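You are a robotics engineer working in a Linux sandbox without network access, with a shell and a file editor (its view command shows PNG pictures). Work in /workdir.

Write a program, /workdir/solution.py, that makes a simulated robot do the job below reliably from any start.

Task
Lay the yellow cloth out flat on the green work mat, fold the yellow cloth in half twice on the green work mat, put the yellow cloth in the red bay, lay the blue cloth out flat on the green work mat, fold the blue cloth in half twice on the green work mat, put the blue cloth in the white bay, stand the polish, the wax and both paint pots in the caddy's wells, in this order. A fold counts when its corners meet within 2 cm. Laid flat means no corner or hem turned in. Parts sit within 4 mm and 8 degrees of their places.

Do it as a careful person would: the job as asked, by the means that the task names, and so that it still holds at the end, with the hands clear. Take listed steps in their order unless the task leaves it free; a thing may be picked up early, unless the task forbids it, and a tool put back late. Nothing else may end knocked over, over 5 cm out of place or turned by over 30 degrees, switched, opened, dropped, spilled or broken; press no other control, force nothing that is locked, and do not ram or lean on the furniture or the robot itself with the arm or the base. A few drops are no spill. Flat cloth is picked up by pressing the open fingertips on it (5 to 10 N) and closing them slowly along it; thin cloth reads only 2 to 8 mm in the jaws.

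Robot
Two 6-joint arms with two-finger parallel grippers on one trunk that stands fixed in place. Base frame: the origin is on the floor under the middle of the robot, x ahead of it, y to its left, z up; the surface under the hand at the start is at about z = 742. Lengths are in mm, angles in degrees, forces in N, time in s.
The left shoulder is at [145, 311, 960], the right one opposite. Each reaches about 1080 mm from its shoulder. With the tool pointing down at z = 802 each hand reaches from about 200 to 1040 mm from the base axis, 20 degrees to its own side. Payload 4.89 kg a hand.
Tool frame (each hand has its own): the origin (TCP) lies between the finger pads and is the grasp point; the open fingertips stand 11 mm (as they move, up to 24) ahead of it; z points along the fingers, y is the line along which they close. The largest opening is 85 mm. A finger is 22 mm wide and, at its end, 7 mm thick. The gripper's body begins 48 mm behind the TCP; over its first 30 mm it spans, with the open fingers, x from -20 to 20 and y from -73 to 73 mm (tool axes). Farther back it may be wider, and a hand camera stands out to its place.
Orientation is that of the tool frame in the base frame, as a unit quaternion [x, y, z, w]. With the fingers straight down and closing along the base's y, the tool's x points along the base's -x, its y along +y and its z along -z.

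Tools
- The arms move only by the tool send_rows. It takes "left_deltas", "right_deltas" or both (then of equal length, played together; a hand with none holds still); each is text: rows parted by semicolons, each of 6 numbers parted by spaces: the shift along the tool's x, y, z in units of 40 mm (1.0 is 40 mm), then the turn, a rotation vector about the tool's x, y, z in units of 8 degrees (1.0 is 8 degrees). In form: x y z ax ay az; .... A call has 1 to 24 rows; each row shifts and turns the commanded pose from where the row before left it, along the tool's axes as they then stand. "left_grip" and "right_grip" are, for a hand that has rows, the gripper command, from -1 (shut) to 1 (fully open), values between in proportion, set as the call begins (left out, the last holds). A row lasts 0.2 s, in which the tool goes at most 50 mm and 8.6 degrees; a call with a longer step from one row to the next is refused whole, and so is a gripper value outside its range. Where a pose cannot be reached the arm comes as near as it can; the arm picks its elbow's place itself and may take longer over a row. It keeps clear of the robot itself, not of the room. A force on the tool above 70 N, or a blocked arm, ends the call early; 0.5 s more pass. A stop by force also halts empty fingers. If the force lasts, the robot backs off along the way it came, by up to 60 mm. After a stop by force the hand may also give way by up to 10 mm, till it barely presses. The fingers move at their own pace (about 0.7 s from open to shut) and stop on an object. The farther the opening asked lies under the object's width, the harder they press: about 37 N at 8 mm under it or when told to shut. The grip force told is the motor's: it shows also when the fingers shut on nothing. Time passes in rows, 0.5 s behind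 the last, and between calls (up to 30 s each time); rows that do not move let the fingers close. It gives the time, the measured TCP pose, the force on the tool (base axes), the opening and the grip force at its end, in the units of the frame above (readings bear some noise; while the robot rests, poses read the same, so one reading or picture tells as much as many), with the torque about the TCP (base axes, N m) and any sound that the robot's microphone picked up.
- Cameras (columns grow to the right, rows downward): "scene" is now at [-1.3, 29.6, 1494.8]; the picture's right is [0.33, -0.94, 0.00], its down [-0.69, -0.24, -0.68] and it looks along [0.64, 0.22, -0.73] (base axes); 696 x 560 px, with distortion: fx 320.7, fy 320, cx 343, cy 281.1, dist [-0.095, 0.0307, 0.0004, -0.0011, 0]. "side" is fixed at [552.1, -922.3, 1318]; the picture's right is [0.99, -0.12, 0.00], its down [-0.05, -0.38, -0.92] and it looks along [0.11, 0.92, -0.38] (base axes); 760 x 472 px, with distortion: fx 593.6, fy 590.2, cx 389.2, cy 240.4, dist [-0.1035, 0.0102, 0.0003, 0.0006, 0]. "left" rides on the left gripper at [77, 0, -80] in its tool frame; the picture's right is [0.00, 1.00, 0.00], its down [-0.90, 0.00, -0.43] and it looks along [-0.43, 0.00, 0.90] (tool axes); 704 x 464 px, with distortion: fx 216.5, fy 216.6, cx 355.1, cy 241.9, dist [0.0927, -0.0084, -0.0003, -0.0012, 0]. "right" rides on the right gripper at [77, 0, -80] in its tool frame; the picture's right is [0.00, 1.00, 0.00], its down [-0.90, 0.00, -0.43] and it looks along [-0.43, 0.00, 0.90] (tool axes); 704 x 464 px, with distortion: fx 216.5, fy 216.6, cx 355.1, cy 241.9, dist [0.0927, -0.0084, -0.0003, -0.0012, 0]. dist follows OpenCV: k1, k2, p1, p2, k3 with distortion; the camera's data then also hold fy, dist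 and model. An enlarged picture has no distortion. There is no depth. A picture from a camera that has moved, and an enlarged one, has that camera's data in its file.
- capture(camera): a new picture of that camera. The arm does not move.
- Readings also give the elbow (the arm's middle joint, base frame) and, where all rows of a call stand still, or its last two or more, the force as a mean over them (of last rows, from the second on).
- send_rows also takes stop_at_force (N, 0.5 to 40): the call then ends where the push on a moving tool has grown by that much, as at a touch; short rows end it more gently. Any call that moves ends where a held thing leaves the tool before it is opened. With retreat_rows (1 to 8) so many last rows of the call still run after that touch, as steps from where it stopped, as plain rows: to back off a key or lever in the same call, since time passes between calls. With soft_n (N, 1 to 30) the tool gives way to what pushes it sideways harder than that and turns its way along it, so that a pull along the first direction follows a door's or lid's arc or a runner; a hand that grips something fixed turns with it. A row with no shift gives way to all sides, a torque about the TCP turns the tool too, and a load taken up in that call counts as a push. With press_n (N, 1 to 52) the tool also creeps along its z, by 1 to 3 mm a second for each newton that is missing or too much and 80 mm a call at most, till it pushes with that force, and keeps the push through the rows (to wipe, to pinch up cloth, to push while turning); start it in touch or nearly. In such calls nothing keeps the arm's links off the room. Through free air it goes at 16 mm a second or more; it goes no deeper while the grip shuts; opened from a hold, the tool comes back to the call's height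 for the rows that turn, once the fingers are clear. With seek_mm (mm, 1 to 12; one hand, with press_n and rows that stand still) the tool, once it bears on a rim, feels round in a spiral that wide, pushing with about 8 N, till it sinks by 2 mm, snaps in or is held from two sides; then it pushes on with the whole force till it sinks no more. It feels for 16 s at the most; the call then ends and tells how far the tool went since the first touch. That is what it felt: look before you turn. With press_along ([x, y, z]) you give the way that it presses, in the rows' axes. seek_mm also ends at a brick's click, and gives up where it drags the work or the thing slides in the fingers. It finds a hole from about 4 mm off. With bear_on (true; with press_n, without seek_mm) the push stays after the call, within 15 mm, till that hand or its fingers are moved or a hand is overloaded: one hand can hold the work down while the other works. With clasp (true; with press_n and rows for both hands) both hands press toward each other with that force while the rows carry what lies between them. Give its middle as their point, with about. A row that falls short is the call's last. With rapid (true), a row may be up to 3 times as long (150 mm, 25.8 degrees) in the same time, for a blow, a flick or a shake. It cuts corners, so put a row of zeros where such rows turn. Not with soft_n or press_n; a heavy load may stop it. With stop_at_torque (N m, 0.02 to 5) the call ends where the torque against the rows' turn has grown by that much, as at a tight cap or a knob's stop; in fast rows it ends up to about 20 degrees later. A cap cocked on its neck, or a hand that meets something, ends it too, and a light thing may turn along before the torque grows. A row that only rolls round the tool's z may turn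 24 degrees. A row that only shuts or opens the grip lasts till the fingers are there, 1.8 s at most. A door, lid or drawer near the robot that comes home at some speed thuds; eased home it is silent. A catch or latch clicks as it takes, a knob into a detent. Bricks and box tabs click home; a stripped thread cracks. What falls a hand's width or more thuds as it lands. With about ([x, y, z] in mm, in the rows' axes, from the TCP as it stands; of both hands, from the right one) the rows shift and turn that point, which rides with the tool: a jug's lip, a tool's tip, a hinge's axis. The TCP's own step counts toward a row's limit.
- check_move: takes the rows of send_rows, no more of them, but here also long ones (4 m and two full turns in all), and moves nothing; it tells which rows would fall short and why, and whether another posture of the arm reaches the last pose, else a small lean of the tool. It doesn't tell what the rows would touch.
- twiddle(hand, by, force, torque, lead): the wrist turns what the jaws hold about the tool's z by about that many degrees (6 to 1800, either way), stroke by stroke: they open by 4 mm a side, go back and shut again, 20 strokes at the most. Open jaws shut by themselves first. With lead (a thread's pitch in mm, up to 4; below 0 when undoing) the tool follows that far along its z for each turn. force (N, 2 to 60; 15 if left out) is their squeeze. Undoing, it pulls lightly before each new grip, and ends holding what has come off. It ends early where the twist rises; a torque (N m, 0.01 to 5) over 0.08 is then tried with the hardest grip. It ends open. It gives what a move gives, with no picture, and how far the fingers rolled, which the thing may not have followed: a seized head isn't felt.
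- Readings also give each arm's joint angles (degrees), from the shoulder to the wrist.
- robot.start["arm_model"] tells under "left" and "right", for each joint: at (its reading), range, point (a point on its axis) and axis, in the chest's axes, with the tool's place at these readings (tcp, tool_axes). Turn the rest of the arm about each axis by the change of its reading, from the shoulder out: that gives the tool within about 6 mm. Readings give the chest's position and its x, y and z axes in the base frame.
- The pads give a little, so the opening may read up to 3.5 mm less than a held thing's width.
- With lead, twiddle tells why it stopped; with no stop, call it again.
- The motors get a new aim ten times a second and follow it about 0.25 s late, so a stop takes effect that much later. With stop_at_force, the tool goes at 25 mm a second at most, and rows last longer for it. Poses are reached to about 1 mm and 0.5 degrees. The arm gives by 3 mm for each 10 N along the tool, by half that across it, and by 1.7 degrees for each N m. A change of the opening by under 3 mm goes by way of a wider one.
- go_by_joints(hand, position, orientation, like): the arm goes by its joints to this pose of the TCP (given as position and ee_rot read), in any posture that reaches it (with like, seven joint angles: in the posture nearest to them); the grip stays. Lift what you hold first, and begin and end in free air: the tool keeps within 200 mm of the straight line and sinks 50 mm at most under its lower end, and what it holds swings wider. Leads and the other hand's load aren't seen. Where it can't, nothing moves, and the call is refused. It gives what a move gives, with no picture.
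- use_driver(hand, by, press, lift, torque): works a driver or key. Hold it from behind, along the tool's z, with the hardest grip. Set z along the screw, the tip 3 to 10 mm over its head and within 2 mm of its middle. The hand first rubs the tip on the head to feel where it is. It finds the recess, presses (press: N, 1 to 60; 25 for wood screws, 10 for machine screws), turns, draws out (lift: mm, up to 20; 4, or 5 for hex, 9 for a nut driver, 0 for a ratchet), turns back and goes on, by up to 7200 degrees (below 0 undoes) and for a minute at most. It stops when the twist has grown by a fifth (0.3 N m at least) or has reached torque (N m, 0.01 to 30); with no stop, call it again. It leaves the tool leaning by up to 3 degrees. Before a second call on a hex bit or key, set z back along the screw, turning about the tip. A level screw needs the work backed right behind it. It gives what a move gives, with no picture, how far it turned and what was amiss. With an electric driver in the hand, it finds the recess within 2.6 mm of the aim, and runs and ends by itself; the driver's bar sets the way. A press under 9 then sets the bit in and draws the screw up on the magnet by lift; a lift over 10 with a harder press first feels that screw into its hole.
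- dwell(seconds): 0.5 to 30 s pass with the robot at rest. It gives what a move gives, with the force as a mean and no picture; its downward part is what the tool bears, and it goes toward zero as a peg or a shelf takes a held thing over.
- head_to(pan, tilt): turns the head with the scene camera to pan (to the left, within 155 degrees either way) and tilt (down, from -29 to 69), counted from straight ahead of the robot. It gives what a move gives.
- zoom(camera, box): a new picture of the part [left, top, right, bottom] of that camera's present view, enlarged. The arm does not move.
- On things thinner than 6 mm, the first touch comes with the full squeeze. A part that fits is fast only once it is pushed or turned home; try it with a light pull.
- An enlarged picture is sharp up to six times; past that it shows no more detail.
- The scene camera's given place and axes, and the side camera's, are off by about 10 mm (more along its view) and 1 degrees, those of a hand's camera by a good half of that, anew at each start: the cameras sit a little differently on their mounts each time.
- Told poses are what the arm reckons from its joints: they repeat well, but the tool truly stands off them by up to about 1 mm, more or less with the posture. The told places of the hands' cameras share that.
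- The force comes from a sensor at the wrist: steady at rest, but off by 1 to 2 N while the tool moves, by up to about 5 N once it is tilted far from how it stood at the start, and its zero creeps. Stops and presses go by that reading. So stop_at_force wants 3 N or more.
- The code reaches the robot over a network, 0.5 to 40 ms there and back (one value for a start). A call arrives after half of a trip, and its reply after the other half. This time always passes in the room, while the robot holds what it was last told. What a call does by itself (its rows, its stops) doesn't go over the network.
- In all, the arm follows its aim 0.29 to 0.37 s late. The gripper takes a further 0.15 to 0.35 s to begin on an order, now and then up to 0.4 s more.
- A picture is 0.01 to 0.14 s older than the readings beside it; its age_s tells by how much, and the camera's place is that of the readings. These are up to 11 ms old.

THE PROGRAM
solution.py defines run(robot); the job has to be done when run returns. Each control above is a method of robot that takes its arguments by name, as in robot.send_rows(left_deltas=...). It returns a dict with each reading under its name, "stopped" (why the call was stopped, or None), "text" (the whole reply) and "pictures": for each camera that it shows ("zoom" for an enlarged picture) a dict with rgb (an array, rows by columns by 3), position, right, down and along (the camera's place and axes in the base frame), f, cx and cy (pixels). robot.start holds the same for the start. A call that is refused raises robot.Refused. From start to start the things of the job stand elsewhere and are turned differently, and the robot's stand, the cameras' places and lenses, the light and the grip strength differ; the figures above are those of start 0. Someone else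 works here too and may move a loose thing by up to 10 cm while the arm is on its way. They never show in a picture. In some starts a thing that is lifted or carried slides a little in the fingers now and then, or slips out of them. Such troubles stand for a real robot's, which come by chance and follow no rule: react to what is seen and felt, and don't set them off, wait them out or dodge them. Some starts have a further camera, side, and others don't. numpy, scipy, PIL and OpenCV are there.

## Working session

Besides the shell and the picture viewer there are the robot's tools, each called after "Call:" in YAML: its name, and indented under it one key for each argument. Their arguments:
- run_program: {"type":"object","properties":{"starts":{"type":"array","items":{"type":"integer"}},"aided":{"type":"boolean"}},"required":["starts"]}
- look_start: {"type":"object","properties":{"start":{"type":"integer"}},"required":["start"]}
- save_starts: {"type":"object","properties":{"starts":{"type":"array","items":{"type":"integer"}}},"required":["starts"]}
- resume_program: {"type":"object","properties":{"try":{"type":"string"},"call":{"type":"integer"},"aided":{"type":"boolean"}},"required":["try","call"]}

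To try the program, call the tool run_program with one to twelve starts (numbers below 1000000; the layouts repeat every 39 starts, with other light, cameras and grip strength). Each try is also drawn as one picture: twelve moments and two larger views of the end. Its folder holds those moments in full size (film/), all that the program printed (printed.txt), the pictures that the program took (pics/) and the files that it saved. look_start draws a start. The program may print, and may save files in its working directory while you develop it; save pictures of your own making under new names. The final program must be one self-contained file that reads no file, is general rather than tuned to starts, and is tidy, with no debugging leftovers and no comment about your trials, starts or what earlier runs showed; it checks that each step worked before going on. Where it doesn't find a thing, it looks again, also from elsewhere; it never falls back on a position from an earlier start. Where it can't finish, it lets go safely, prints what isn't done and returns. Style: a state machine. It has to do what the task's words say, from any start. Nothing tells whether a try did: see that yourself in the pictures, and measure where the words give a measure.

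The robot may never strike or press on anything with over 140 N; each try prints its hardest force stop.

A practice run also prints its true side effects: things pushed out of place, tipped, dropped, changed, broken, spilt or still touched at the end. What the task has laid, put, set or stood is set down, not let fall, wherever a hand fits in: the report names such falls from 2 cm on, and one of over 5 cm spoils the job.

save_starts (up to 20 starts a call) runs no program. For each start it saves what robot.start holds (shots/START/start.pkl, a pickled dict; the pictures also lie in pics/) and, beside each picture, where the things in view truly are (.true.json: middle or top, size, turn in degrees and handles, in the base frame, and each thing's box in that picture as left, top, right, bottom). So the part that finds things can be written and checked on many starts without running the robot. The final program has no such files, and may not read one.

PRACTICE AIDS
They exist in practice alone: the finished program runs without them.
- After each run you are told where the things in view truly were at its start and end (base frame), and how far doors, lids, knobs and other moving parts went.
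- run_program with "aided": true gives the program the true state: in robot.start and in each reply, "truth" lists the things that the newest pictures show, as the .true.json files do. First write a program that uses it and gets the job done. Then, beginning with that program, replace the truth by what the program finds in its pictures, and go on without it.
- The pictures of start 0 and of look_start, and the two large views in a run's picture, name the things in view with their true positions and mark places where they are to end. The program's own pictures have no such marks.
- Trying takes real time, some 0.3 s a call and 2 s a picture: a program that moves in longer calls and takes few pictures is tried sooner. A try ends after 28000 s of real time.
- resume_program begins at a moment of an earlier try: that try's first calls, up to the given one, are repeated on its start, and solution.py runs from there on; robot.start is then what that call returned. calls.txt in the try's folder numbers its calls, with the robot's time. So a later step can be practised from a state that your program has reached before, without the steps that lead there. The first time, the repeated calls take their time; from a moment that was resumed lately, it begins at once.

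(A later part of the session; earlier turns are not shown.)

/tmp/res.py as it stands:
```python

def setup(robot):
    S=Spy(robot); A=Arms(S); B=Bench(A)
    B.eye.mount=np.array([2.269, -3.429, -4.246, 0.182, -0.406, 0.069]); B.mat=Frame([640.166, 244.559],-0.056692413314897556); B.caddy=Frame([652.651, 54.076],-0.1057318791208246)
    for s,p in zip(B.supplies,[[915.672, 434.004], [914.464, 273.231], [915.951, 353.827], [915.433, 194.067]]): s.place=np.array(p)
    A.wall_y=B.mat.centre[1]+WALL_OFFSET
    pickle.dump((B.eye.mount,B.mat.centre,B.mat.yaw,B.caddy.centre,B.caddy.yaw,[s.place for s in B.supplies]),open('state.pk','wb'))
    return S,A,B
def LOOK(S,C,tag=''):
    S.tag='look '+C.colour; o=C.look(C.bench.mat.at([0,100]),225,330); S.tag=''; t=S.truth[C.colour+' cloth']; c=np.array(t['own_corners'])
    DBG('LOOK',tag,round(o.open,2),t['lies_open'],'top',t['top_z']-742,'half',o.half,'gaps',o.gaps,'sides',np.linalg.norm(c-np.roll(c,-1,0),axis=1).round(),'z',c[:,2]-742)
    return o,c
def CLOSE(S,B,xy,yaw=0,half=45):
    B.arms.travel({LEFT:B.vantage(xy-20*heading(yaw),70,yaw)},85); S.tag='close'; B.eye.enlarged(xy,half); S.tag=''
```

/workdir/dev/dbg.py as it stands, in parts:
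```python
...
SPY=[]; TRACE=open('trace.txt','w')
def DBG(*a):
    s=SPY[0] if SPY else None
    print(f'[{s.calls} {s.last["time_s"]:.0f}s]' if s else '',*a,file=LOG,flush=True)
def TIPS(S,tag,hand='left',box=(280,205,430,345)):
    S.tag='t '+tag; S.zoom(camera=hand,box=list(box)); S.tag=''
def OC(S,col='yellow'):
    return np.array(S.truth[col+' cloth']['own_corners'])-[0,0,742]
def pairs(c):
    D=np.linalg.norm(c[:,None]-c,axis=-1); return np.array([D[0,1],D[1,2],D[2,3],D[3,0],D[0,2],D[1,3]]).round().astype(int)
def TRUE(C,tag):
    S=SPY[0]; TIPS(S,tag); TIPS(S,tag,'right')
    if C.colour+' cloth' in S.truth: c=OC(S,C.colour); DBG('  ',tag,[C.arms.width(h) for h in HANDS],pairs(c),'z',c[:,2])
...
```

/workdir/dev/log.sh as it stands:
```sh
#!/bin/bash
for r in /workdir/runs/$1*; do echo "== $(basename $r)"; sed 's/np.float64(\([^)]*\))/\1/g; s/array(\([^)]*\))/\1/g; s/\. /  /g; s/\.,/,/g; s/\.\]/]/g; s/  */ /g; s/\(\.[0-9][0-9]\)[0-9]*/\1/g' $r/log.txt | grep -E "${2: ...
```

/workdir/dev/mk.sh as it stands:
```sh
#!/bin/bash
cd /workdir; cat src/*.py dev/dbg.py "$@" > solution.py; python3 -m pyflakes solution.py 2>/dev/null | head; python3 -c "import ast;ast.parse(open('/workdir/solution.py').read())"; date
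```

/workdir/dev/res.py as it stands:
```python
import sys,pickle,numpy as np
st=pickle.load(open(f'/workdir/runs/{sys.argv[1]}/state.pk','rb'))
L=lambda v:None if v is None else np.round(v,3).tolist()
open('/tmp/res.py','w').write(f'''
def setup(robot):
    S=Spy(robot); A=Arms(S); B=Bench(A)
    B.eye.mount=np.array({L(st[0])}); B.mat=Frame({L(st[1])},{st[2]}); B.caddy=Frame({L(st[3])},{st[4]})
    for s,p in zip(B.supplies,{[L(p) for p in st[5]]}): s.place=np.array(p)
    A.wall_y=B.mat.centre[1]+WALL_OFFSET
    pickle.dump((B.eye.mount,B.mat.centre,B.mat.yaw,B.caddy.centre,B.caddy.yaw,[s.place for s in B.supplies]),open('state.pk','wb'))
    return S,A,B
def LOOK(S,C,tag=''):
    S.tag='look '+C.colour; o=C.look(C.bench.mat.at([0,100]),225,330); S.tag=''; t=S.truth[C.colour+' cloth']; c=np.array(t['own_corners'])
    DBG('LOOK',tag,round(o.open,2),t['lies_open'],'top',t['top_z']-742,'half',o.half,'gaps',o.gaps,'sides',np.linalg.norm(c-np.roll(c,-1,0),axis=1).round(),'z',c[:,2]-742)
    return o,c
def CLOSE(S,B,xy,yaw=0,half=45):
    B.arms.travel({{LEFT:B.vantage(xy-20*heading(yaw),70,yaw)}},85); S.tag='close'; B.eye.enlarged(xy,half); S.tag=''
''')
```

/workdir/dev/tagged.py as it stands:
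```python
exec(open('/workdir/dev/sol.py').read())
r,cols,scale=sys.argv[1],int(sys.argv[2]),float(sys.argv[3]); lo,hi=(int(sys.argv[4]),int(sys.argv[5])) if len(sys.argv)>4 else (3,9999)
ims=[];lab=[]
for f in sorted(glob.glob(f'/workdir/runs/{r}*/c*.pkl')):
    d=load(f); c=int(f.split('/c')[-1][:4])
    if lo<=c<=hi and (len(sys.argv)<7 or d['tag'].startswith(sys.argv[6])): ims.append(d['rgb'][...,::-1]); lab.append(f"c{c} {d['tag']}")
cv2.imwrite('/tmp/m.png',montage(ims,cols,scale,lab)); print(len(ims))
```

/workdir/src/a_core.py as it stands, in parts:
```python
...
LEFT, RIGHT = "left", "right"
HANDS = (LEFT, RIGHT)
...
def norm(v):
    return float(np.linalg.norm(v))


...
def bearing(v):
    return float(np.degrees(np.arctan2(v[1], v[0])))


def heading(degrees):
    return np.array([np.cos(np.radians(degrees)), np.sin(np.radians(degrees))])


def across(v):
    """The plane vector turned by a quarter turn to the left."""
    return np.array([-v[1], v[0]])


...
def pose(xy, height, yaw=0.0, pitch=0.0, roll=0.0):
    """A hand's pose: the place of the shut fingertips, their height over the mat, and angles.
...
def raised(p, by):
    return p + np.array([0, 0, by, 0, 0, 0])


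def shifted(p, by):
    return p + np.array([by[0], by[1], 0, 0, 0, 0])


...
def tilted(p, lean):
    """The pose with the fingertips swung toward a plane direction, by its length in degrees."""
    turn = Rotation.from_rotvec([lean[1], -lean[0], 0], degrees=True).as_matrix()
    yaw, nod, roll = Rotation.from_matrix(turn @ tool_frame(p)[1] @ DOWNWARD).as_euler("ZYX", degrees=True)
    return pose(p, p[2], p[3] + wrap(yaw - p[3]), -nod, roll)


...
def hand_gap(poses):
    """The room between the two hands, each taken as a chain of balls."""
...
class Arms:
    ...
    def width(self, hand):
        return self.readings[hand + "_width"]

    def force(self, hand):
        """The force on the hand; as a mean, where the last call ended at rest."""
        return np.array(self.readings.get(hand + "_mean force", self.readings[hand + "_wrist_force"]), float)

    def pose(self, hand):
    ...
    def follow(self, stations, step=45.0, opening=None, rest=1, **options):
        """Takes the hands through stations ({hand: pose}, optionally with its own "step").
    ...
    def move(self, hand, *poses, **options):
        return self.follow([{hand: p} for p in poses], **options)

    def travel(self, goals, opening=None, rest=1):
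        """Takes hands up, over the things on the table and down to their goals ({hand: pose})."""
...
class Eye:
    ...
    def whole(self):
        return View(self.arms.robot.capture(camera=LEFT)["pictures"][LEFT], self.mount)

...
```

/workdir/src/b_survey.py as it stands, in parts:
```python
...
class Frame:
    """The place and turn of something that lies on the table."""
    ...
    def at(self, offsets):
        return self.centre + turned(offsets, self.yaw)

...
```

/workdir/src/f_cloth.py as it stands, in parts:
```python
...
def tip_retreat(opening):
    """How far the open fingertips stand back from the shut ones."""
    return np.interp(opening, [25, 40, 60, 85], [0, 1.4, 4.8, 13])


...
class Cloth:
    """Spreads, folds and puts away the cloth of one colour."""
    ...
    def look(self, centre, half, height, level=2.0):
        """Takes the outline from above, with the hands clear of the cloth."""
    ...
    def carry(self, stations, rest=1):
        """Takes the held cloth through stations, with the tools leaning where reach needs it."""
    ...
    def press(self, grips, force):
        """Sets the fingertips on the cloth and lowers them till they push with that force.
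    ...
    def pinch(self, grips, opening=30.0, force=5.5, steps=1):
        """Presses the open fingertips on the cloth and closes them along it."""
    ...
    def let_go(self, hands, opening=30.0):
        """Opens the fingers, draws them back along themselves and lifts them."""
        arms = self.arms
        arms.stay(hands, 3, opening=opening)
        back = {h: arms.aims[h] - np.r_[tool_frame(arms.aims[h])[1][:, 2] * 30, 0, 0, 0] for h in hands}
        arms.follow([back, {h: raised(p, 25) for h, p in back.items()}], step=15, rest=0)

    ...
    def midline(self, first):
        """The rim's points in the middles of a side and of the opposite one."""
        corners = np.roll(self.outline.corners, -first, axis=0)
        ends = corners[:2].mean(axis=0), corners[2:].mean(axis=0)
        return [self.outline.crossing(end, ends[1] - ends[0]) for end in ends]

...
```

Call:
resume_program:
  try: "037_start3"
  call: 131
  aided: true

```text
start 3: the program ran to its end; ended at 287 s after 37 calls; force stops 0; side effects: none; picture: runs/045_start3/film.png
truly, at the start (base frame, mm): yellow cloth middle [577.0, 703.0, 756.0], its own corners [[480.0, 740.0, 741.0], [544.0, 689.0, 741.0], [641.0, 622.0, 741.0], [671.0, 777.0, 742.0]], 30% lying open; green work mat top [640.0, 245.0, 742.0], turned -90.0 degrees; red bay top [539.0, 53.0, 746.0], turned -90.0 degrees; blue cloth middle [812.0, 651.0, 760.0], its own corners [[738.0, 684.0, 742.0], [803.0, 614.0, 740.0], [829.0, 606.0, 799.0], [817.0, 724.0, 741.0]], 25% lying open; white bay top [767.0, 53.0, 746.0], turned -90.0 degrees; polish bottle middle [688.0, 466.0, 786.0], turned -144.0 degrees; wax tin middle [761.0, 314.0, 760.0], turned 63.0 degrees; paint pot middle [783.0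, 449.0, 762.0], turned 24.0 degrees; paint pot middle [746.0, 232.0, 762.0], turned 134.0 degrees; polishing caddy middle [653.0, 53.0, 752.0], turned -90.0 degrees; instruction sheet middle [535.0, -200.0, 750.0], its own corners [[423.0, -138.0, 750.0], [438.0, -285.0, 750.0], [647.0, -263.0, 750.0], [632.0, -116.0, 750.0]], 100% lying open
truly, at the end (base frame, mm): yellow cloth middle [535.0, 303.0, 748.0], its own corners [[606.0, 351.0, 752.0], [592.0, 355.0, 744.0], [567.0, 361.0, 743.0], [596.0, 359.0, 748.0]], 28% lying open; green work mat top [640.0, 245.0, 742.0], turned -90.0 degrees; red bay top [539.0, 53.0, 746.0], turned -90.0 degrees; blue cloth middle [812.0, 651.0, 760.0], its own corners [[738.0, 684.0, 742.0], [803.0, 614.0, 740.0], [829.0, 606.0, 799.0], [817.0, 724.0, 741.0]], 25% lying open; white bay top [767.0, 53.0, 746.0], turned -90.0 degrees; polish bottle middle [915.0, 434.0, 784.0], turned -144.0 degrees; wax tin middle [914.0, 274.0, 758.0], turned 62.0 degrees; paint pot middle [916.0, 354.0, 760.0], turned 24.0 degrees; paint pot middle [916.0, 194.0, 760.0], turned 134.0 degrees; polishing caddy middle [653.0, 53.0, 752.0], turned -90.0 degrees; instruction sheet middle [535.0, -200.0, 750.0], its own corners [[423.0, -138.0, 750.0], [438.0, -285.0, 750.0], [647.0, -263.0, 750.0], [632.0, -116.0, 750.0]], 100% lying open; parts scale tare button middle [729.0, -355.0, 769.0], slid to -0.0 (shut 0.0, open 2.0)
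truly, parts that move: parts scale tare button slides from 0 (shut) to 2 (open) mm: -0 at the start, -0 to -0 on the way, -0 at the end
```

```bash
cd /workdir; dev/log.sh 045; rm -f /tmp/m.png; python3 dev/tagged.py 045_start3 4 0.5
```

```text
== 045_start3
[12 251s] shut ('l', 575, -20, 4.9, 10.64, 2.3) ('r', 726, 20, 4.9, 9.81, 3.2)
[14 251s] pinched [2.3, 3.2] [218 6 224 13 221 221] z [15 6 1 3]
[17 252s] lifted [2.3, 2.1] [218 5 224 11 221 221] z [13 5 1 3]
[25 264s] regrip [3.7, 2.1] [211 5 221 12 214 218] z [12 5 1 3]
[28 267s] up [2.1, 2.1] [49 26 54 11 64 42] z [26 21 1 18]
[33 280s] Y fold_twice > unfold 0.28 [122 138 142 135] [ 7 2 11 12] T 0.28 [17 26 29 13 41 7]
[33 280s] [606 351 10 592 355 2 567 361 1 596 359 6]
12
```

View /tmp/m.png

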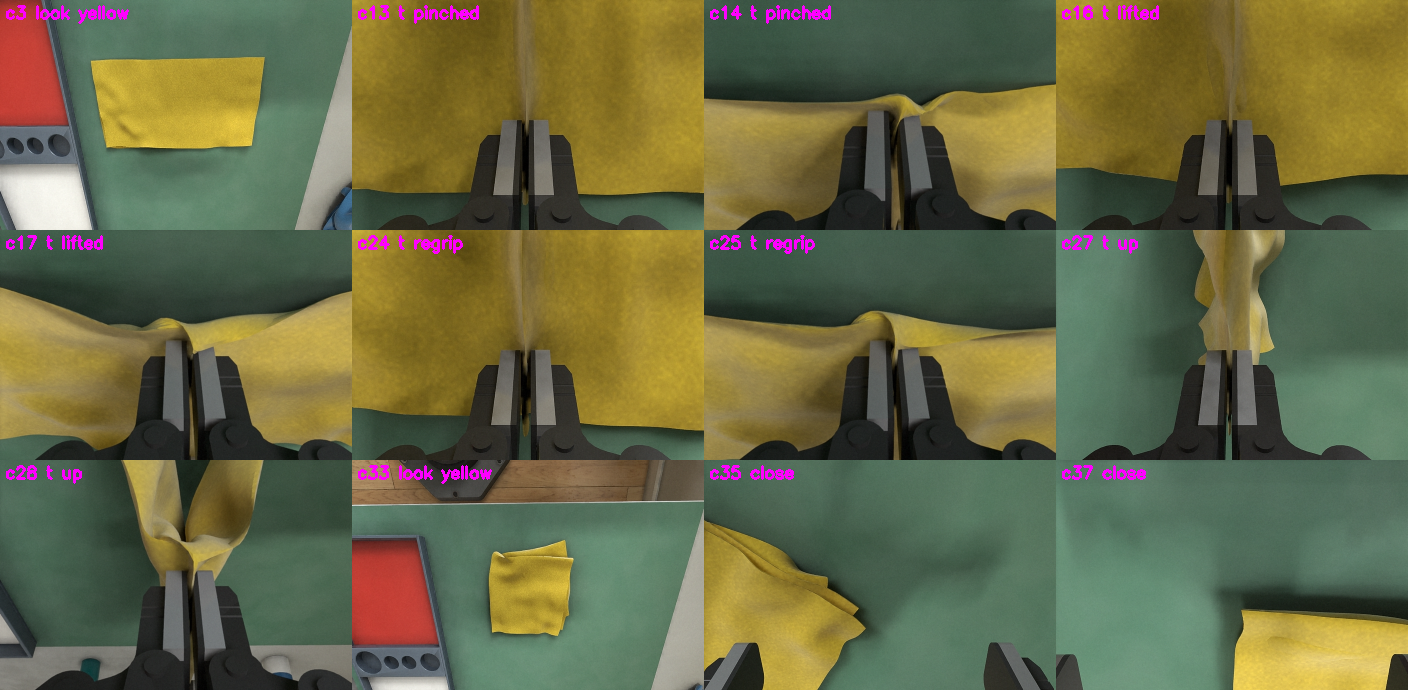

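```bash
cd /workdir && dev/log.sh 037 'drawn' 60 | awk '{printf "%s/%s ",$4,$5}'; cat > dev/e24.py <<'E'
def run(robot):
    S,A,B=setup(robot); C=Cloth(B,'yellow')
    o=C.look(B.mat.at([0,65]),190,260,4); k=o.corners; DBG(k.ravel(),o.sides,o.gaps,OC(S).ravel())
    yaw=bearing(k[1]-k[0]); F=Frame(k[0],yaw); w=o.sides[0]
    tip=lambda p:o.rim[np.linalg.norm(o.rim-p,axis=1).argmin()]
    gR=pose(tip(k[0])+13*heading(yaw+45),0,yaw-45); gL=pose(tip(k[1])+13*heading(yaw+135),0,yaw+45)
    A.travel({LEFT:pose(k[2]+[60,60],200)})
    C.pinch({RIGHT:gR},force=7)
    X=heading(yaw); Y=across(X)
    A.move(RIGHT,tilted(raised(gR,10),35*X),step=10)
    DBG('gap',hand_gap({LEFT:gL,RIGHT:A.aims[RIGHT]}))
    C.pinch({LEFT:gL},force=7); TRUE(C,'pinched')
    def st(y,h,turn,lean,pl=-8,step=14,inset=0):
        return {RIGHT:tilted(pose(gR[:2]+y*Y+inset*X,h+3,yaw+turn),35*X-lean*Y),LEFT:tilted(pose(gL[:2]+y*Y-inset*X,h,yaw-turn),pl*X-lean*Y),'step':step}
    C.carry([st(0,40,-30,0),st(0,110,0,0)],rest=3); TRUE(C,'up'); c=OC(S); DBG(c.ravel(),A.force(LEFT),A.force(RIGHT)); S.tag='w'; B.eye.whole(); S.tag=''
    goal=c[c[:,2]<40,:2].mean(axis=0); D=(goal-gL[:2])@Y-14; DBG('D',D)
    C.carry([st(D*np.sin(a),8+100*np.cos(a),45*a/1.57,25*a/1.57,inset=3*a) for a in np.radians([20,40,60,75,90])],rest=2); TRUE(C,'over')
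    C.let_go(HANDS)
    o=C.look(goal-60*X-60*Y,150,220,6); DBG('fold2',o.sides,o.gaps,OC(S).ravel(),pairs(OC(S)))
    CLOSE(S,B,goal,-60,60)
    o.gaps[2]=12; o.corners[2]=goal
    inward=heading(yaw-135); way=[pose(goal+d*inward,h,yaw-45) for d,h in ((50,35),(50,7),(-15,6),(-15,25),(16,25),(16,8),(16,-3))]
    A.travel({LEFT:way[0]},0,rest=0); A.follow([{LEFT:p,'step':s} for p,s in zip(way[1:],(10,6,20,20,10))],rest=0); A.move(LEFT,way[-1],step=2,stop_at_force=3,rest=0)
    o=C.look(goal-60*X-60*Y,150,220,6); DBG('dressed',o.sides,o.gaps,OC(S).ravel(),pairs(OC(S)))
    CLOSE(S,B,goal,-60,60)
E
dev/mk.sh /tmp/res.py dev/e24.py
```

```text
/ 249/288 185/194 210/223 198/244 205/222 169/203 227/271 180/217 201/219 / 217/243 217/227 193/251 199/254 185/196 192/206 191/224 210/217 223/244 206/231 203/221 / 199/300 212/224 186/226 198/219 195/229 209/220 187/204 212/283 223/299 / 191/215 220/236 181/211 206/222 190/219 207/228 196/272 243/270 241/265 201/212 / 179/211 193/200 207/247 228/268 213/246 233/254 236/273 233/295 245/299 187/204 209/219 210/219 / 263/297 188/193 186/247 218/252 218/238 219/234 191/251 187/204 203/257 198/213 196/219 198/231 202/224 214/231 193/215 219/239 194/218 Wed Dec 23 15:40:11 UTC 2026
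```

Call:
resume_program:
  try: "037_start3"
  call: 131
  aided: true

```text
start 3: the program ran to its end; ended at 292 s after 41 calls; force stops 0; side effects: none; picture: runs/046_start3/film.png
truly, at the start (base frame, mm): yellow cloth middle [577.0, 703.0, 756.0], its own corners [[480.0, 740.0, 741.0], [544.0, 689.0, 741.0], [641.0, 622.0, 741.0], [671.0, 777.0, 742.0]], 30% lying open; green work mat top [640.0, 245.0, 742.0], turned -90.0 degrees; red bay top [539.0, 53.0, 746.0], turned -90.0 degrees; blue cloth middle [812.0, 651.0, 760.0], its own corners [[738.0, 684.0, 742.0], [803.0, 614.0, 740.0], [829.0, 606.0, 799.0], [817.0, 724.0, 741.0]], 25% lying open; white bay top [767.0, 53.0, 746.0], turned -90.0 degrees; polish bottle middle [688.0, 466.0, 786.0], turned -144.0 degrees; wax tin middle [761.0, 314.0, 760.0], turned 63.0 degrees; paint pot middle [783.0, 449.0, 762.0], turned 24.0 degrees; paint pot middle [746.0, 232.0, 762.0], turned 134.0 degrees; polishing caddy middle [653.0, 53.0, 752.0], turned -90.0 degrees; instruction sheet middle [535.0, -200.0, 750.0], its own corners [[423.0, -138.0, 750.0], [438.0, -285.0, 750.0], [647.0, -263.0, 750.0], [632.0, -116.0, 750.0]], 100% lying open
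truly, at the end (base frame, mm): yellow cloth middle [606.0, 316.0, 746.0], its own corners [[677.0, 368.0, 747.0], [640.0, 392.0, 743.0], [645.0, 377.0, 751.0], [676.0, 364.0, 745.0]], 28% lying open; green work mat top [640.0, 245.0, 742.0], turned -90.0 degrees; red bay top [539.0, 53.0, 746.0], turned -90.0 degrees; blue cloth middle [812.0, 651.0, 760.0], its own corners [[738.0, 684.0, 742.0], [803.0, 614.0, 740.0], [829.0, 606.0, 799.0], [817.0, 724.0, 741.0]], 25% lying open; white bay top [767.0, 53.0, 746.0], turned -90.0 degrees; polish bottle middle [915.0, 434.0, 784.0], turned -144.0 degrees; wax tin middle [914.0, 274.0, 758.0], turned 62.0 degrees; paint pot middle [916.0, 354.0, 760.0], turned 24.0 degrees; paint pot middle [916.0, 194.0, 760.0], turned 134.0 degrees; instruction sheet middle [535.0, -200.0, 750.0], its own corners [[423.0, -138.0, 750.0], [438.0, -285.0, 750.0], [647.0, -263.0, 750.0], [632.0, -116.0, 750.0]], 100% lying open; polishing caddy middle [653.0, 53.0, 752.0], turned -90.0 degrees; parts scale tare button middle [729.0, -355.0, 769.0], slid to -0.0 (shut 0.0, open 2.0)
truly, parts that move: parts scale tare button slides from 0 (shut) to 2 (open) mm: -0 at the start, -0 to -0 on the way, -0 at the end
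```

```bash
cd /workdir; dev/log.sh 046; rm -f /tmp/m.png; python3 dev/tagged.py 046_start3 4 0.5
```

```text
== 046_start3
[3 230s] [534.2 181.2 661.2 184.1 659.3 435.8 532.8 438.6] [127 251.7 126.6 257.4] [2.7 2.8 0.6 2.6] [656 434 12 658 187 6 658 186 1 657 434 4]
[11 246s] shut ('r', 671, 0, 1.3, 8.01, 2.3)
[12 248s] gap 22.21
[19 260s] shut ('l', 519, 0, 1.5, 9.06, 1.6)
[21 260s] pinched [1.6, 2.1] [228 11 231 11 229 231] z [14 31 20 3]
[24 264s] up [1.6, 2.1] [206 20 214 9 208 212] z [ 12 141 127 3]
[24 264s] [671 358 12 635 202 141 636 188 127 672 359 3] [ 0.3 -0.5 0.3] [1.2 2.4 0.3]
[25 264s] D 148.56
[28 268s] over [1.2, 2.1] [39 19 50 12 46 45] z [17 25 15 6]
[32 276s] fold2 [132.3 139 144.5 127.9] [ 3 3 25.5 8.9] [677 368 6 640 392 1 639 374 10 676 364 3] [44 20 39 5 39 46]
[39 289s] dressed [132.1 139.8 140.6 127.5] [ 2.8 3.4 25.1 8.5] [677 368 5 640 392 1 645 377 9 676 364 3] [44 18 34 5 33 46]
12
```

View /tmp/m.png

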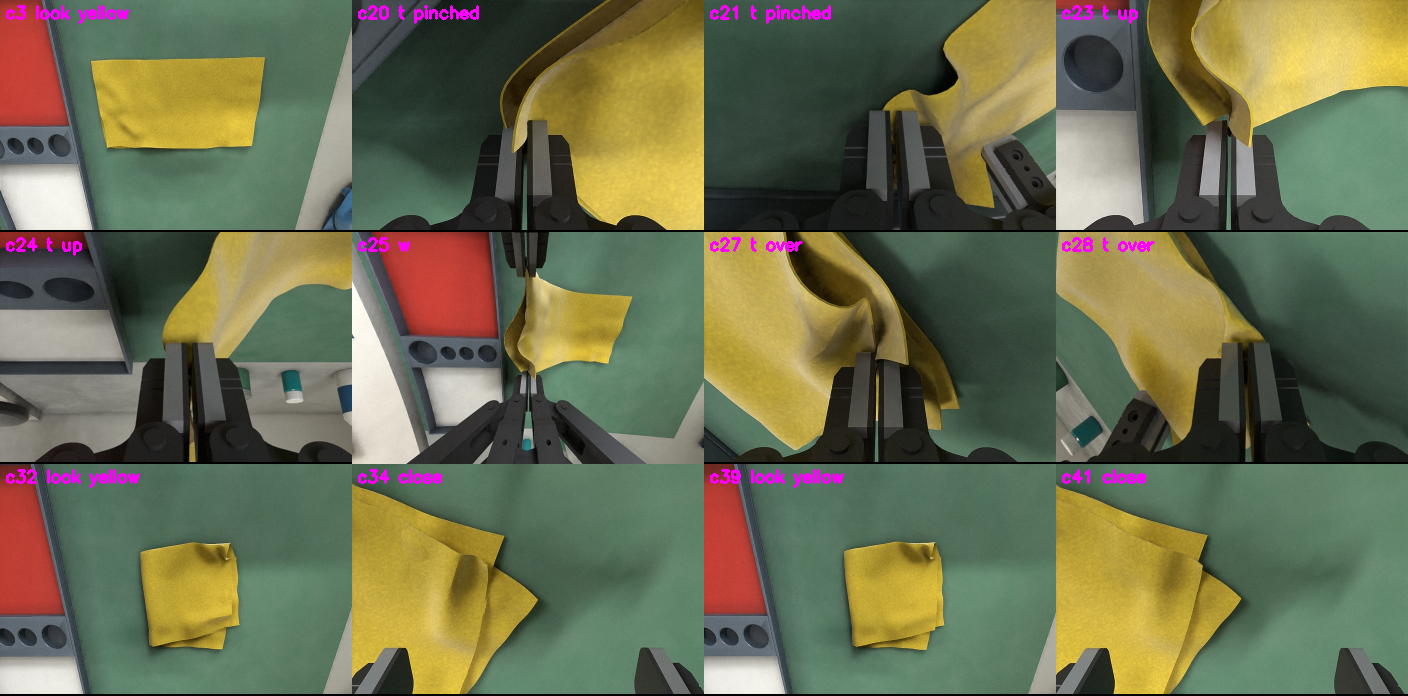

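```bash
cd /workdir && cat > dev/lib2.py <<'E'
def scoop(C,h,edge,inward,yaw,bite=24,op=36,force=6,n=3):
    A=C.arms; g=pose(edge+(bite-op/2)*inward,0,yaw)
    A.travel({h:raised(g,55)},op,rest=0); C.press({h:g},force)
    ws=np.linspace(op,0,n+1)
    for a,b in zip(ws,ws[1:]):
        A.move(h,raised(shifted(A.aims[h],inward*(a-b)/2),tip_retreat(a)-tip_retreat(b)),opening=b)
        if h==LEFT: TIPS(SPY[0],f'w{b}',h,(305,215,405,295))
    DBG('scoop',h,A.width(h),A.force(h))
    return pose(edge+bite*inward,0,yaw)
E
cat > dev/e25.py <<'E'
def run(robot):
    S,A,B=setup(robot); C=Cloth(B,'yellow')
    o=C.look(B.mat.at([0,65]),190,260,4); k=o.corners; DBG(k.ravel(),o.sides,o.gaps,OC(S).ravel())
    yaw=bearing(k[1]-k[0]+k[2]-k[3]); X=heading(yaw); Y=across(X)
    tip=lambda p:o.rim[np.linalg.norm(o.rim-p,axis=1).argmin()]
    A.travel({LEFT:pose(k[2]+[60,60],200)})
    gR=scoop(C,RIGHT,tip(k[0]),heading(yaw+45),yaw-45)
    A.move(RIGHT,tilted(raised(gR,9),35*X),step=10)
    gL=scoop(C,LEFT,tip(k[1]),heading(yaw+135),yaw+45); TRUE(C,'pinched'); DBG('gap',hand_gap(A.aims),OC(S).ravel())
    eR=k[3]+24*heading(yaw-45); eL=k[2]+24*heading(yaw-135); goal=k[2]
    def st(a):
        s=(1-np.cos(a))/2; h=8+92*np.sin(a); turn=-45+90*a/np.pi; lean=25*max(0,-np.cos(a))
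        return {RIGHT:tilted(pose(gR[:2]+s*(eR-gR[:2]),h+3,yaw+turn),35*X),LEFT:tilted(pose(gL[:2]+s*(eL-gL[:2]),h,yaw-turn),-8*X-lean*Y),'step':14}
    C.carry([st(a) for a in np.radians([15,30,50,70,90])],rest=0); TRUE(C,'up'); DBG(OC(S).ravel(),A.force(LEFT),A.force(RIGHT))
    C.carry([st(a) for a in np.radians([110,130,150,165,180])],rest=2); TRUE(C,'over')
    C.let_go(HANDS)
    o=C.look(goal-60*X-60*Y,150,220,6); DBG('fold2',o.sides,o.gaps,OC(S).ravel(),pairs(OC(S)))
    CLOSE(S,B,goal,-60,60)
    inward=heading(yaw-135); way=[pose(goal+d*inward,h,yaw-45) for d,h in ((50,35),(50,7),(-15,6),(-15,25),(16,25),(16,8),(16,-3))]
    A.travel({LEFT:way[0]},0,rest=0); A.follow([{LEFT:p,'step':s} for p,s in zip(way[1:],(10,6,20,20,10))],rest=0); A.move(LEFT,way[-1],step=2,stop_at_force=3,rest=0)
    o=C.look(goal-60*X-60*Y,150,220,6); DBG('dressed',o.sides,o.gaps,OC(S).ravel(),pairs(OC(S)))
    CLOSE(S,B,goal,-60,60)
E
dev/mk.sh /tmp/res.py dev/lib2.py dev/e25.py
```

```text
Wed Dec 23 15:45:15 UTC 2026
```

Call:
resume_program:
  try: "037_start3"
  call: 131
  aided: true

```text
start 3: the program ran to its end; ended at 298 s after 48 calls; force stops 0; side effects: none; picture: runs/047_start3/film.png
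truly, at the start (base frame, mm): yellow cloth middle [577.0, 703.0, 756.0], its own corners [[480.0, 740.0, 741.0], [544.0, 689.0, 741.0], [641.0, 622.0, 741.0], [671.0, 777.0, 742.0]], 30% lying open; green work mat top [640.0, 245.0, 742.0], turned -90.0 degrees; red bay top [539.0, 53.0, 746.0], turned -90.0 degrees; blue cloth middle [812.0, 651.0, 760.0], its own corners [[738.0, 684.0, 742.0], [803.0, 614.0, 740.0], [829.0, 606.0, 799.0], [817.0, 724.0, 741.0]], 25% lying open; white bay top [767.0, 53.0, 746.0], turned -90.0 degrees; polish bottle middle [688.0, 466.0, 786.0], turned -144.0 degrees; wax tin middle [761.0, 314.0, 760.0], turned 63.0 degrees; paint pot middle [783.0, 449.0, 762.0], turned 24.0 degrees; paint pot middle [746.0, 232.0, 762.0], turned 134.0 degrees; polishing caddy middle [653.0, 53.0, 752.0], turned -90.0 degrees; instruction sheet middle [535.0, -200.0, 750.0], its own corners [[423.0, -138.0, 750.0], [438.0, -285.0, 750.0], [647.0, -263.0, 750.0], [632.0, -116.0, 750.0]], 100% lying open
truly, at the end (base frame, mm): yellow cloth middle [590.0, 388.0, 747.0], its own corners [[654.0, 442.0, 744.0], [640.0, 444.0, 752.0], [570.0, 364.0, 745.0], [654.0, 434.0, 744.0]], 27% lying open; green work mat top [640.0, 245.0, 742.0], turned -90.0 degrees; red bay top [539.0, 53.0, 746.0], turned -90.0 degrees; blue cloth middle [812.0, 651.0, 760.0], its own corners [[738.0, 684.0, 742.0], [803.0, 614.0, 740.0], [829.0, 606.0, 799.0], [817.0, 724.0, 741.0]], 25% lying open; white bay top [767.0, 53.0, 746.0], turned -90.0 degrees; polish bottle middle [915.0, 434.0, 784.0], turned -144.0 degrees; wax tin middle [914.0, 274.0, 758.0], turned 62.0 degrees; paint pot middle [916.0, 354.0, 760.0], turned 24.0 degrees; paint pot middle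 [916.0, 194.0, 760.0], turned 134.0 degrees; instruction sheet middle [535.0, -200.0, 750.0], its own corners [[423.0, -138.0, 750.0], [438.0, -285.0, 750.0], [647.0, -263.0, 750.0], [632.0, -116.0, 750.0]], 100% lying open; polishing caddy middle [653.0, 53.0, 752.0], turned -90.0 degrees; parts scale tare button middle [729.0, -355.0, 769.0], slid to -0.0 (shut 0.0, open 2.0)
truly, parts that move: parts scale tare button slides from 0 (shut) to 2 (open) mm: -0 at the start, -0 to -0 on the way, -0 at the end
```

```bash
cd /workdir; dev/log.sh 047; rm -f /tmp/m.png; python3 dev/tagged.py 047_start3 4 0.5
```

```text
== 047_start3
[3 230s] [534.2 181.2 661.2 184.1 659.2 435.9 532.8 438.6] [127 251.9 126.5 257.3] [2.5 2.8 0.6 2.6] [656 434 12 658 187 6 658 186 1 657 434 4]
[12 247s] scoop right 2.3 [-0.6 -0.3 4.4]
[27 267s] scoop left 2.1 [-0.2 -0.2 7.9]
[29 267s] pinched [2.1, 2.1] [233 18 244 8 245 231] z [12 2 1 4]
[29 267s] gap 7.39 [654 433 12 642 201 2 654 188 1 656 432 4]
[32 271s] up [2.1, 2.1] [152 108 188 7 188 155] z [ 11 101 35 4]
[32 271s] [655 433 11 639 312 101 565 270 35 656 432 4] [ 0.5 -1.2 0.4] [0.7 1.8 0.7]
[35 274s] over [2.1, 2.1] [ 20 90 109 6 110 22] z [4 8 3 0]
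[39 282s] fold2 [133.5 126.5 126.7 136.9] [ 2.6 5.9 7.2 17 ] [654 442 3 635 438 12 570 364 3 654 434 2] [ 21 99 109 8 115 22]
[46 295s] dressed [132.3 137.1 131 134 ] [ 2.5 5.4 14.3 15.1] [654 442 2 640 444 10 570 364 3 654 434 2] [ 16 107 109 8 115 19]
14
```

View /tmp/m.png

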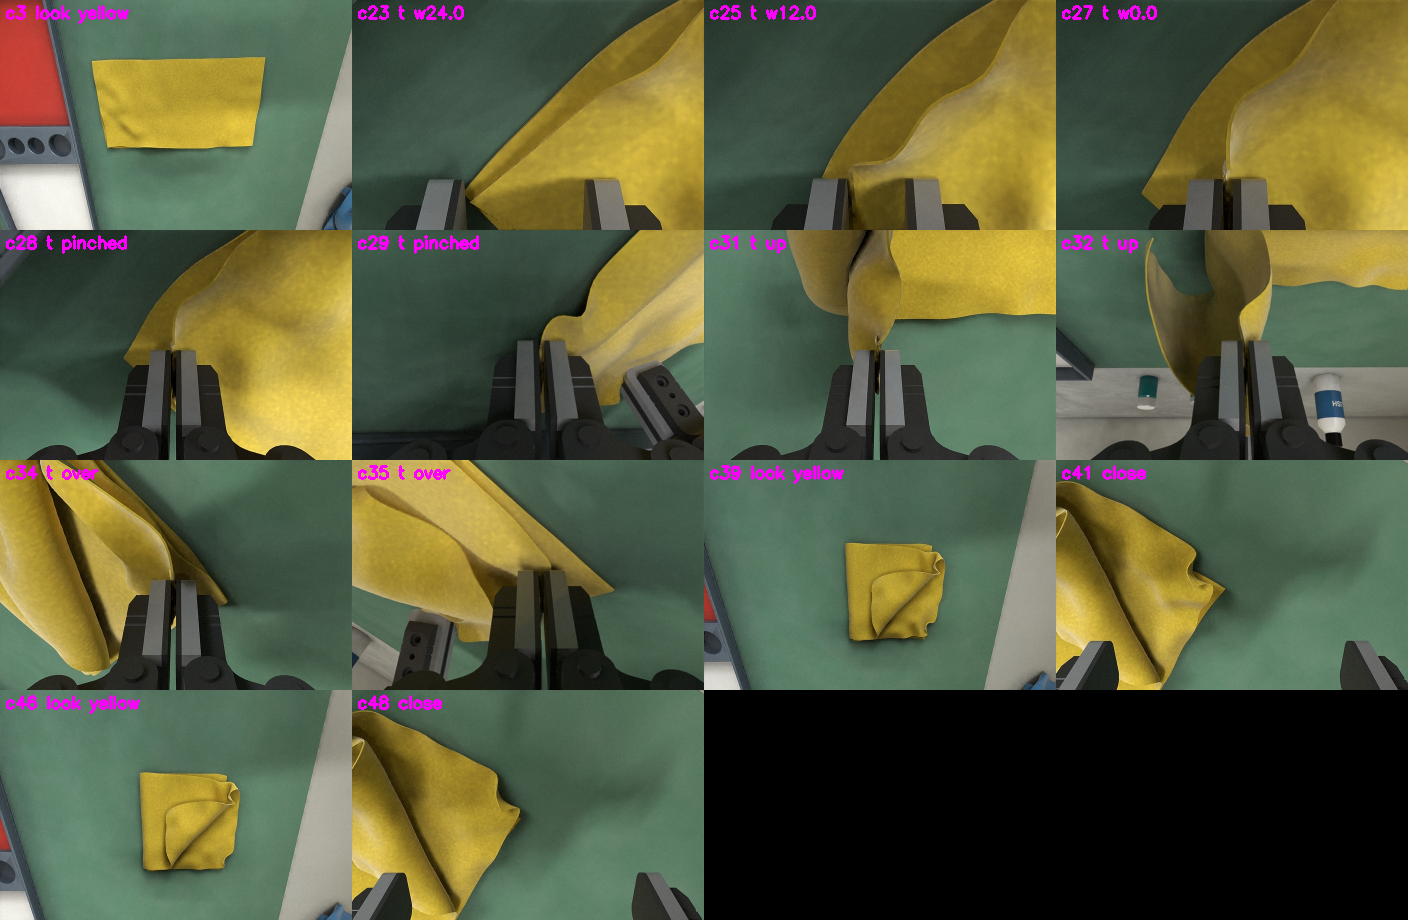

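```bash
cd /workdir && cat > dev/lib2.py <<'E'
def scoop(C,h,edge,inward,yaw,bite=22,op=33,force=5,n=3,lean=7):
    A=C.arms; sl=np.sin(np.radians(lean)); g=tilted(pose(edge+(bite-op/2)*inward,(op/2+7)*sl-1,yaw),lean*inward)
    A.travel({h:raised(g,55)},op,rest=0); C.press({h:g},force)
    ws=np.linspace(op,0,n+1)
    for a,b in zip(ws,ws[1:]):
        A.move(h,raised(shifted(A.aims[h],inward*(a-b)/2),tip_retreat(a)-tip_retreat(b)-(a-b)/2*sl*(b>5 or lean>12)),opening=b)
        if h==LEFT: TIPS(SPY[0],f'w{b}',h,(295,205,415,305))
        DBG('scoop',h,A.width(h),A.force(h))
    return pose(edge+bite*inward,0,yaw)
E
cat > dev/e26.py <<'E'
def run(robot):
    S,A,B=setup(robot); C=Cloth(B,'yellow')
    o=C.look(B.mat.at([0,65]),190,260,4); k=o.corners; DBG(k.ravel(),o.sides,o.gaps,OC(S).ravel())
    far,near=C.midline(1); yaw=bearing(far-near); X=heading(yaw); Y=across(X)
    A.travel({LEFT:pose(k[2]+[60,60],200,-90)})
    gR=scoop(C,RIGHT,near+7*Y,X,yaw+90)
    A.move(RIGHT,tilted(raised(gR,10),42*X),step=10)
    gL=scoop(C,LEFT,far+7*Y,-X,yaw-90); TRUE(C,'pinched'); DBG('gap',hand_gap(A.aims),OC(S).ravel())
    def st(y,h,lean,step):
        return {RIGHT:tilted(tilted(pose(gR[:2]+y*Y,h,yaw+90),28*X),lean*Y),LEFT:tilted(tilted(pose(gL[:2]+y*Y,h,yaw-90),-22*X),lean*Y),'step':step}
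    C.carry([st(0,30,0,12),st(0,135,0,16)],rest=3); TRUE(C,'up'); S.tag='w'; B.eye.whole(); S.tag=''; DBG(OC(S).ravel(),A.force(LEFT),A.force(RIGHT))
    C.carry([st(80-a,h,l,s) for a,h,l,s in ((0,135,0,20),(1,133,0,0.7),(15,112,0,14),(50,88,12,16),(100,50,35,16),(135,26,45,16),(150,18,45,10))],rest=2); TRUE(C,'over')
    C.let_go(HANDS,20)
    o=C.look((far+near)/2,150,220,6); DBG('fold2',o.sides,o.gaps,OC(S).ravel(),pairs(OC(S)))
    CLOSE(S,B,o.corners[2],-60,60); CLOSE(S,B,o.corners[1],90,60)
E
dev/mk.sh /tmp/res.py dev/lib2.py dev/e26.py
```

```text
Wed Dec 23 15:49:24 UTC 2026
```

Call:
resume_program:
  try: "037_start3"
  call: 131
  aided: true

```text
start 3: the program ran to its end; ended at 292 s after 44 calls; force stops 0; side effects: none; picture: runs/048_start3/film.png
truly, at the start (base frame, mm): yellow cloth middle [577.0, 703.0, 756.0], its own corners [[480.0, 740.0, 741.0], [544.0, 689.0, 741.0], [641.0, 622.0, 741.0], [671.0, 777.0, 742.0]], 30% lying open; green work mat top [640.0, 245.0, 742.0], turned -90.0 degrees; red bay top [539.0, 53.0, 746.0], turned -90.0 degrees; blue cloth middle [812.0, 651.0, 760.0], its own corners [[738.0, 684.0, 742.0], [803.0, 614.0, 740.0], [829.0, 606.0, 799.0], [817.0, 724.0, 741.0]], 25% lying open; white bay top [767.0, 53.0, 746.0], turned -90.0 degrees; polish bottle middle [688.0, 466.0, 786.0], turned -144.0 degrees; wax tin middle [761.0, 314.0, 760.0], turned 63.0 degrees; paint pot middle [783.0, 449.0, 762.0], turned 24.0 degrees; paint pot middle [746.0, 232.0, 762.0], turned 134.0 degrees; polishing caddy middle [653.0, 53.0, 752.0], turned -90.0 degrees; instruction sheet middle [535.0, -200.0, 750.0], its own corners [[423.0, -138.0, 750.0], [438.0, -285.0, 750.0], [647.0, -263.0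, 750.0], [632.0, -116.0, 750.0]], 100% lying open
truly, at the end (base frame, mm): yellow cloth middle [578.0, 299.0, 754.0], its own corners [[637.0, 361.0, 748.0], [649.0, 336.0, 743.0], [550.0, 335.0, 743.0], [616.0, 380.0, 755.0]], 28% lying open; green work mat top [640.0, 245.0, 742.0], turned -90.0 degrees; red bay top [539.0, 53.0, 746.0], turned -90.0 degrees; blue cloth middle [812.0, 651.0, 760.0], its own corners [[738.0, 684.0, 742.0], [803.0, 614.0, 740.0], [829.0, 606.0, 799.0], [817.0, 724.0, 741.0]], 25% lying open; white bay top [767.0, 53.0, 746.0], turned -90.0 degrees; polish bottle middle [915.0, 434.0, 784.0], turned -144.0 degrees; wax tin middle [914.0, 274.0, 758.0], turned 62.0 degrees; paint pot middle [916.0, 354.0, 760.0], turned 24.0 degrees; paint pot middle [916.0, 194.0, 760.0], turned 134.0 degrees; polishing caddy middle [653.0, 53.0, 752.0], turned -90.0 degrees; instruction sheet middle [535.0, -200.0, 750.0], its own corners [[423.0, -138.0, 750.0], [438.0, -285.0, 750.0], [647.0, -263.0, 750.0], [632.0, -116.0, 750.0]], 100% lying open; parts scale tare button middle [729.0, -355.0, 769.0], slid to -0.0 (shut 0.0, open 2.0)
truly, parts that move: parts scale tare button slides from 0 (shut) to 2 (open) mm: -0 at the start, -0 to -0 on the way, -0 at the end
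```

```bash
cd /workdir; dev/log.sh 048; rm -f /tmp/m.png; python3 dev/tagged.py 048_start3 4 0.5
```

```text
== 048_start3
[3 230s] [534.2 181.2 661.2 184 659.2 436.6 532.8 438.6] [127 252.6 126.5 257.4] [2.6 2.8 0.9 2.6] [656 434 12 658 187 6 658 186 1 657 434 4]
[11 247s] scoop right 22.8 [-3 0 5.2]
[12 248s] scoop right 12.0 [-3.2 0.6 7 ]
[13 250s] scoop right 4.4 [-1.9 0.4 6.9]
[22 263s] scoop left 22.3 [ 3.2 -1.4 5.6]
[24 264s] scoop left 9.7 [ 3.8 -0.2 6.3]
[26 266s] scoop left 4.4 [ 0.3 0.7 11.6]
[28 266s] pinched [4.4, 3.9] [243 5 245 6 246 242] z [8 5 1 4]
[28 266s] gap 29.39 [651 433 8 655 190 5 656 187 1 655 432 4]
[31 269s] up [1.6, 3.9] [123 87 119 63 160 114] z [52 34 1 5]
[32 269s] [640 388 51 642 267 34 563 258 1 604 369 5] [ 0.5 -0.6 1.2] [0.7 1.4 0.5]
[36 276s] over [1.6, 3.9] [23 99 81 31 90 54] z [ 4 1 1 13]
[40 284s] fold2 [107.3 168.9 149.7 137.7] [21.7 1.8 28.8 8.2] [637 361 6 649 336 1 550 335 1 616 380 13] [28 99 81 29 91 56]
14
```

View /tmp/m.png

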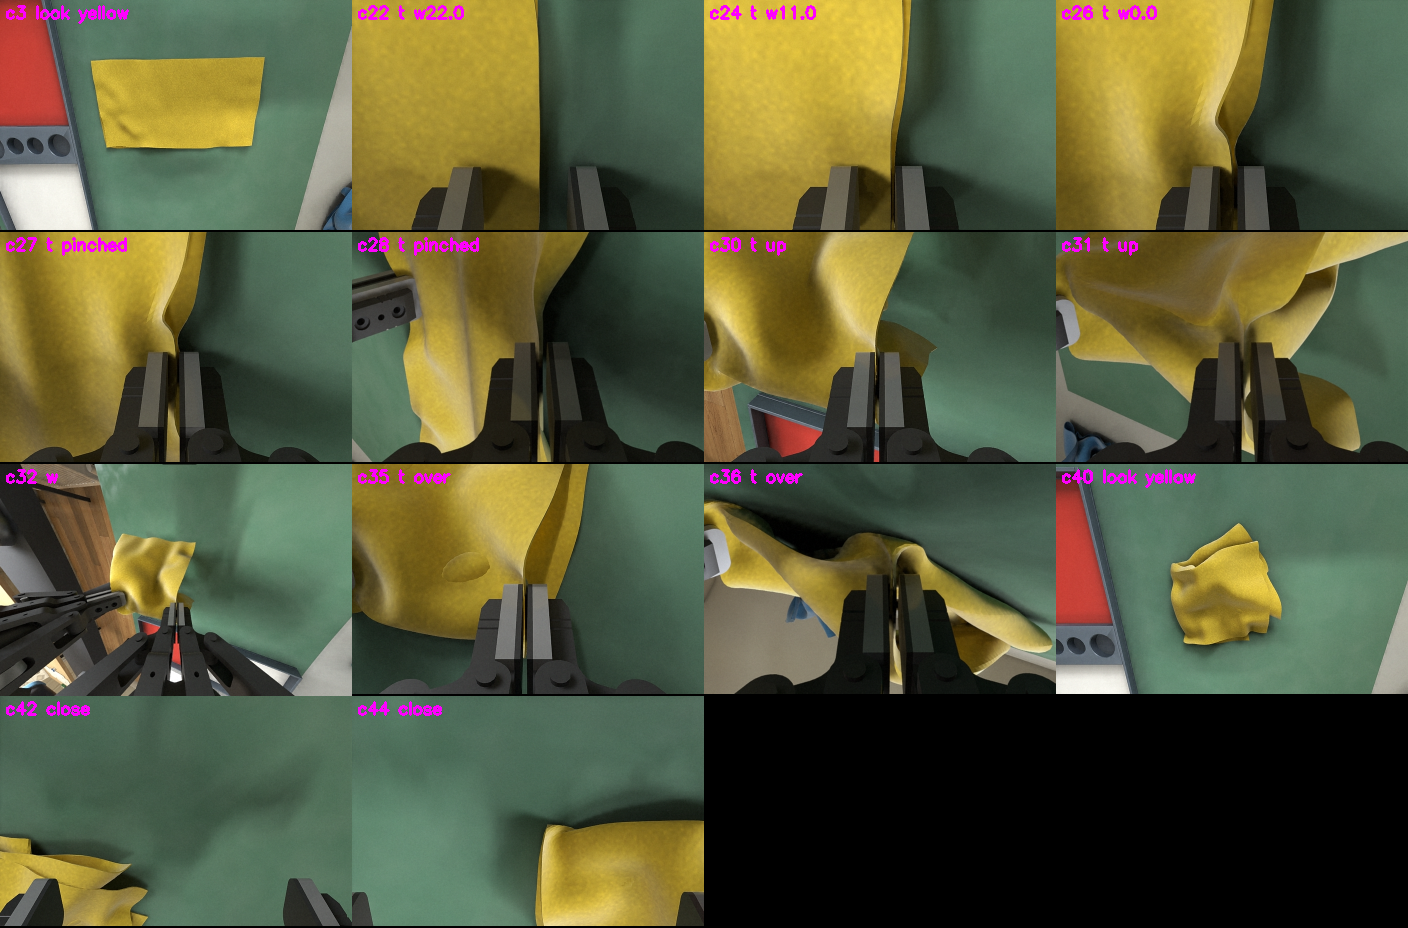

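```bash
cd /workdir && cat > dev/e27.py <<'E'
def run(robot):
    S,A,B=setup(robot); C=Cloth(B,'yellow')
    o=C.look(B.mat.at([0,65]),190,260,4); k=o.corners; DBG(k.ravel(),o.sides,o.gaps,OC(S).ravel())
    yaw=bearing(k[1]-k[0]+k[2]-k[3]); X=heading(yaw); Y=across(X)
    A.travel({LEFT:pose(k[1]+[90,0],150,0)})
    gR=scoop(C,RIGHT,k[0]+2*heading(yaw+45),heading(yaw+45),yaw-45,lean=0,bite=24,op=36,force=6)
    A.move(RIGHT,tilted(raised(shifted(gR,8*X+8*Y),36),38*X),step=10)
    box=(255,165,455,345)
    def L(x,y,h): return tilted(pose(k[1]-x*X+y*Y,h,yaw),45*Y)
    A.travel({LEFT:L(62,-5,50)},26)
    A.move(LEFT,L(62,-5,15),step=10); TIPS(S,'ready',LEFT,box); TIPS(S,'ready',RIGHT,(280,165,480,345)); DBG('gap',hand_gap(A.aims),A.force(LEFT),OC(S).ravel())
    A.move(LEFT,L(62,32,15),step=8); TIPS(S,'in',LEFT,box); DBG('gap',hand_gap(A.aims),A.force(LEFT),OC(S).ravel())
    A.move(LEFT,L(17,29,15),step=6); TIPS(S,'traced',LEFT,box); TIPS(S,'traced',RIGHT,(280,165,480,345)); DBG(A.force(LEFT),OC(S).ravel())
    A.move(LEFT,L(17,24,11),opening=13); A.move(LEFT,L(17,21,8),opening=0); TIPS(S,'shut',LEFT,box); DBG(A.width(LEFT),A.force(LEFT),OC(S).ravel())
    gL=k[1]-17*X+21*Y
    eR=k[3]+26*heading(yaw-45); eL=k[2]-17*X-21*Y; goal=k[2]
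    def st(a):
        s=(1-np.cos(a))/2; h=10+90*np.sin(a); turn=-45+90*a/np.pi
        return {RIGHT:tilted(pose(gR[:2]+s*(eR-gR[:2]),h+1,yaw+turn),35*X),LEFT:tilted(pose(gL+s*(eL-gL),h,yaw),-8*np.sin(a)*X+45*np.cos(a)*Y),'step':14}
    C.carry([st(a) for a in np.radians([18,35,50,70,90])],rest=0); TRUE(C,'up'); DBG(OC(S).ravel(),A.force(LEFT),A.force(RIGHT))
    C.carry([st(a) for a in np.radians([110,130,150,165,180])],rest=2); TRUE(C,'over')
    A.follow([{LEFT:raised(A.aims[LEFT],4),RIGHT:A.aims[RIGHT]}],opening=16,rest=2)
    C.let_go(HANDS,16)
    o=C.look(goal-60*X-60*Y,150,220,6); DBG('fold2',o.sides,o.gaps,OC(S).ravel(),pairs(OC(S)))
    CLOSE(S,B,goal,-60,60)
E
dev/mk.sh /tmp/res.py dev/lib2.py dev/e27.py
```

```text
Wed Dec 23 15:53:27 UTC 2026
```

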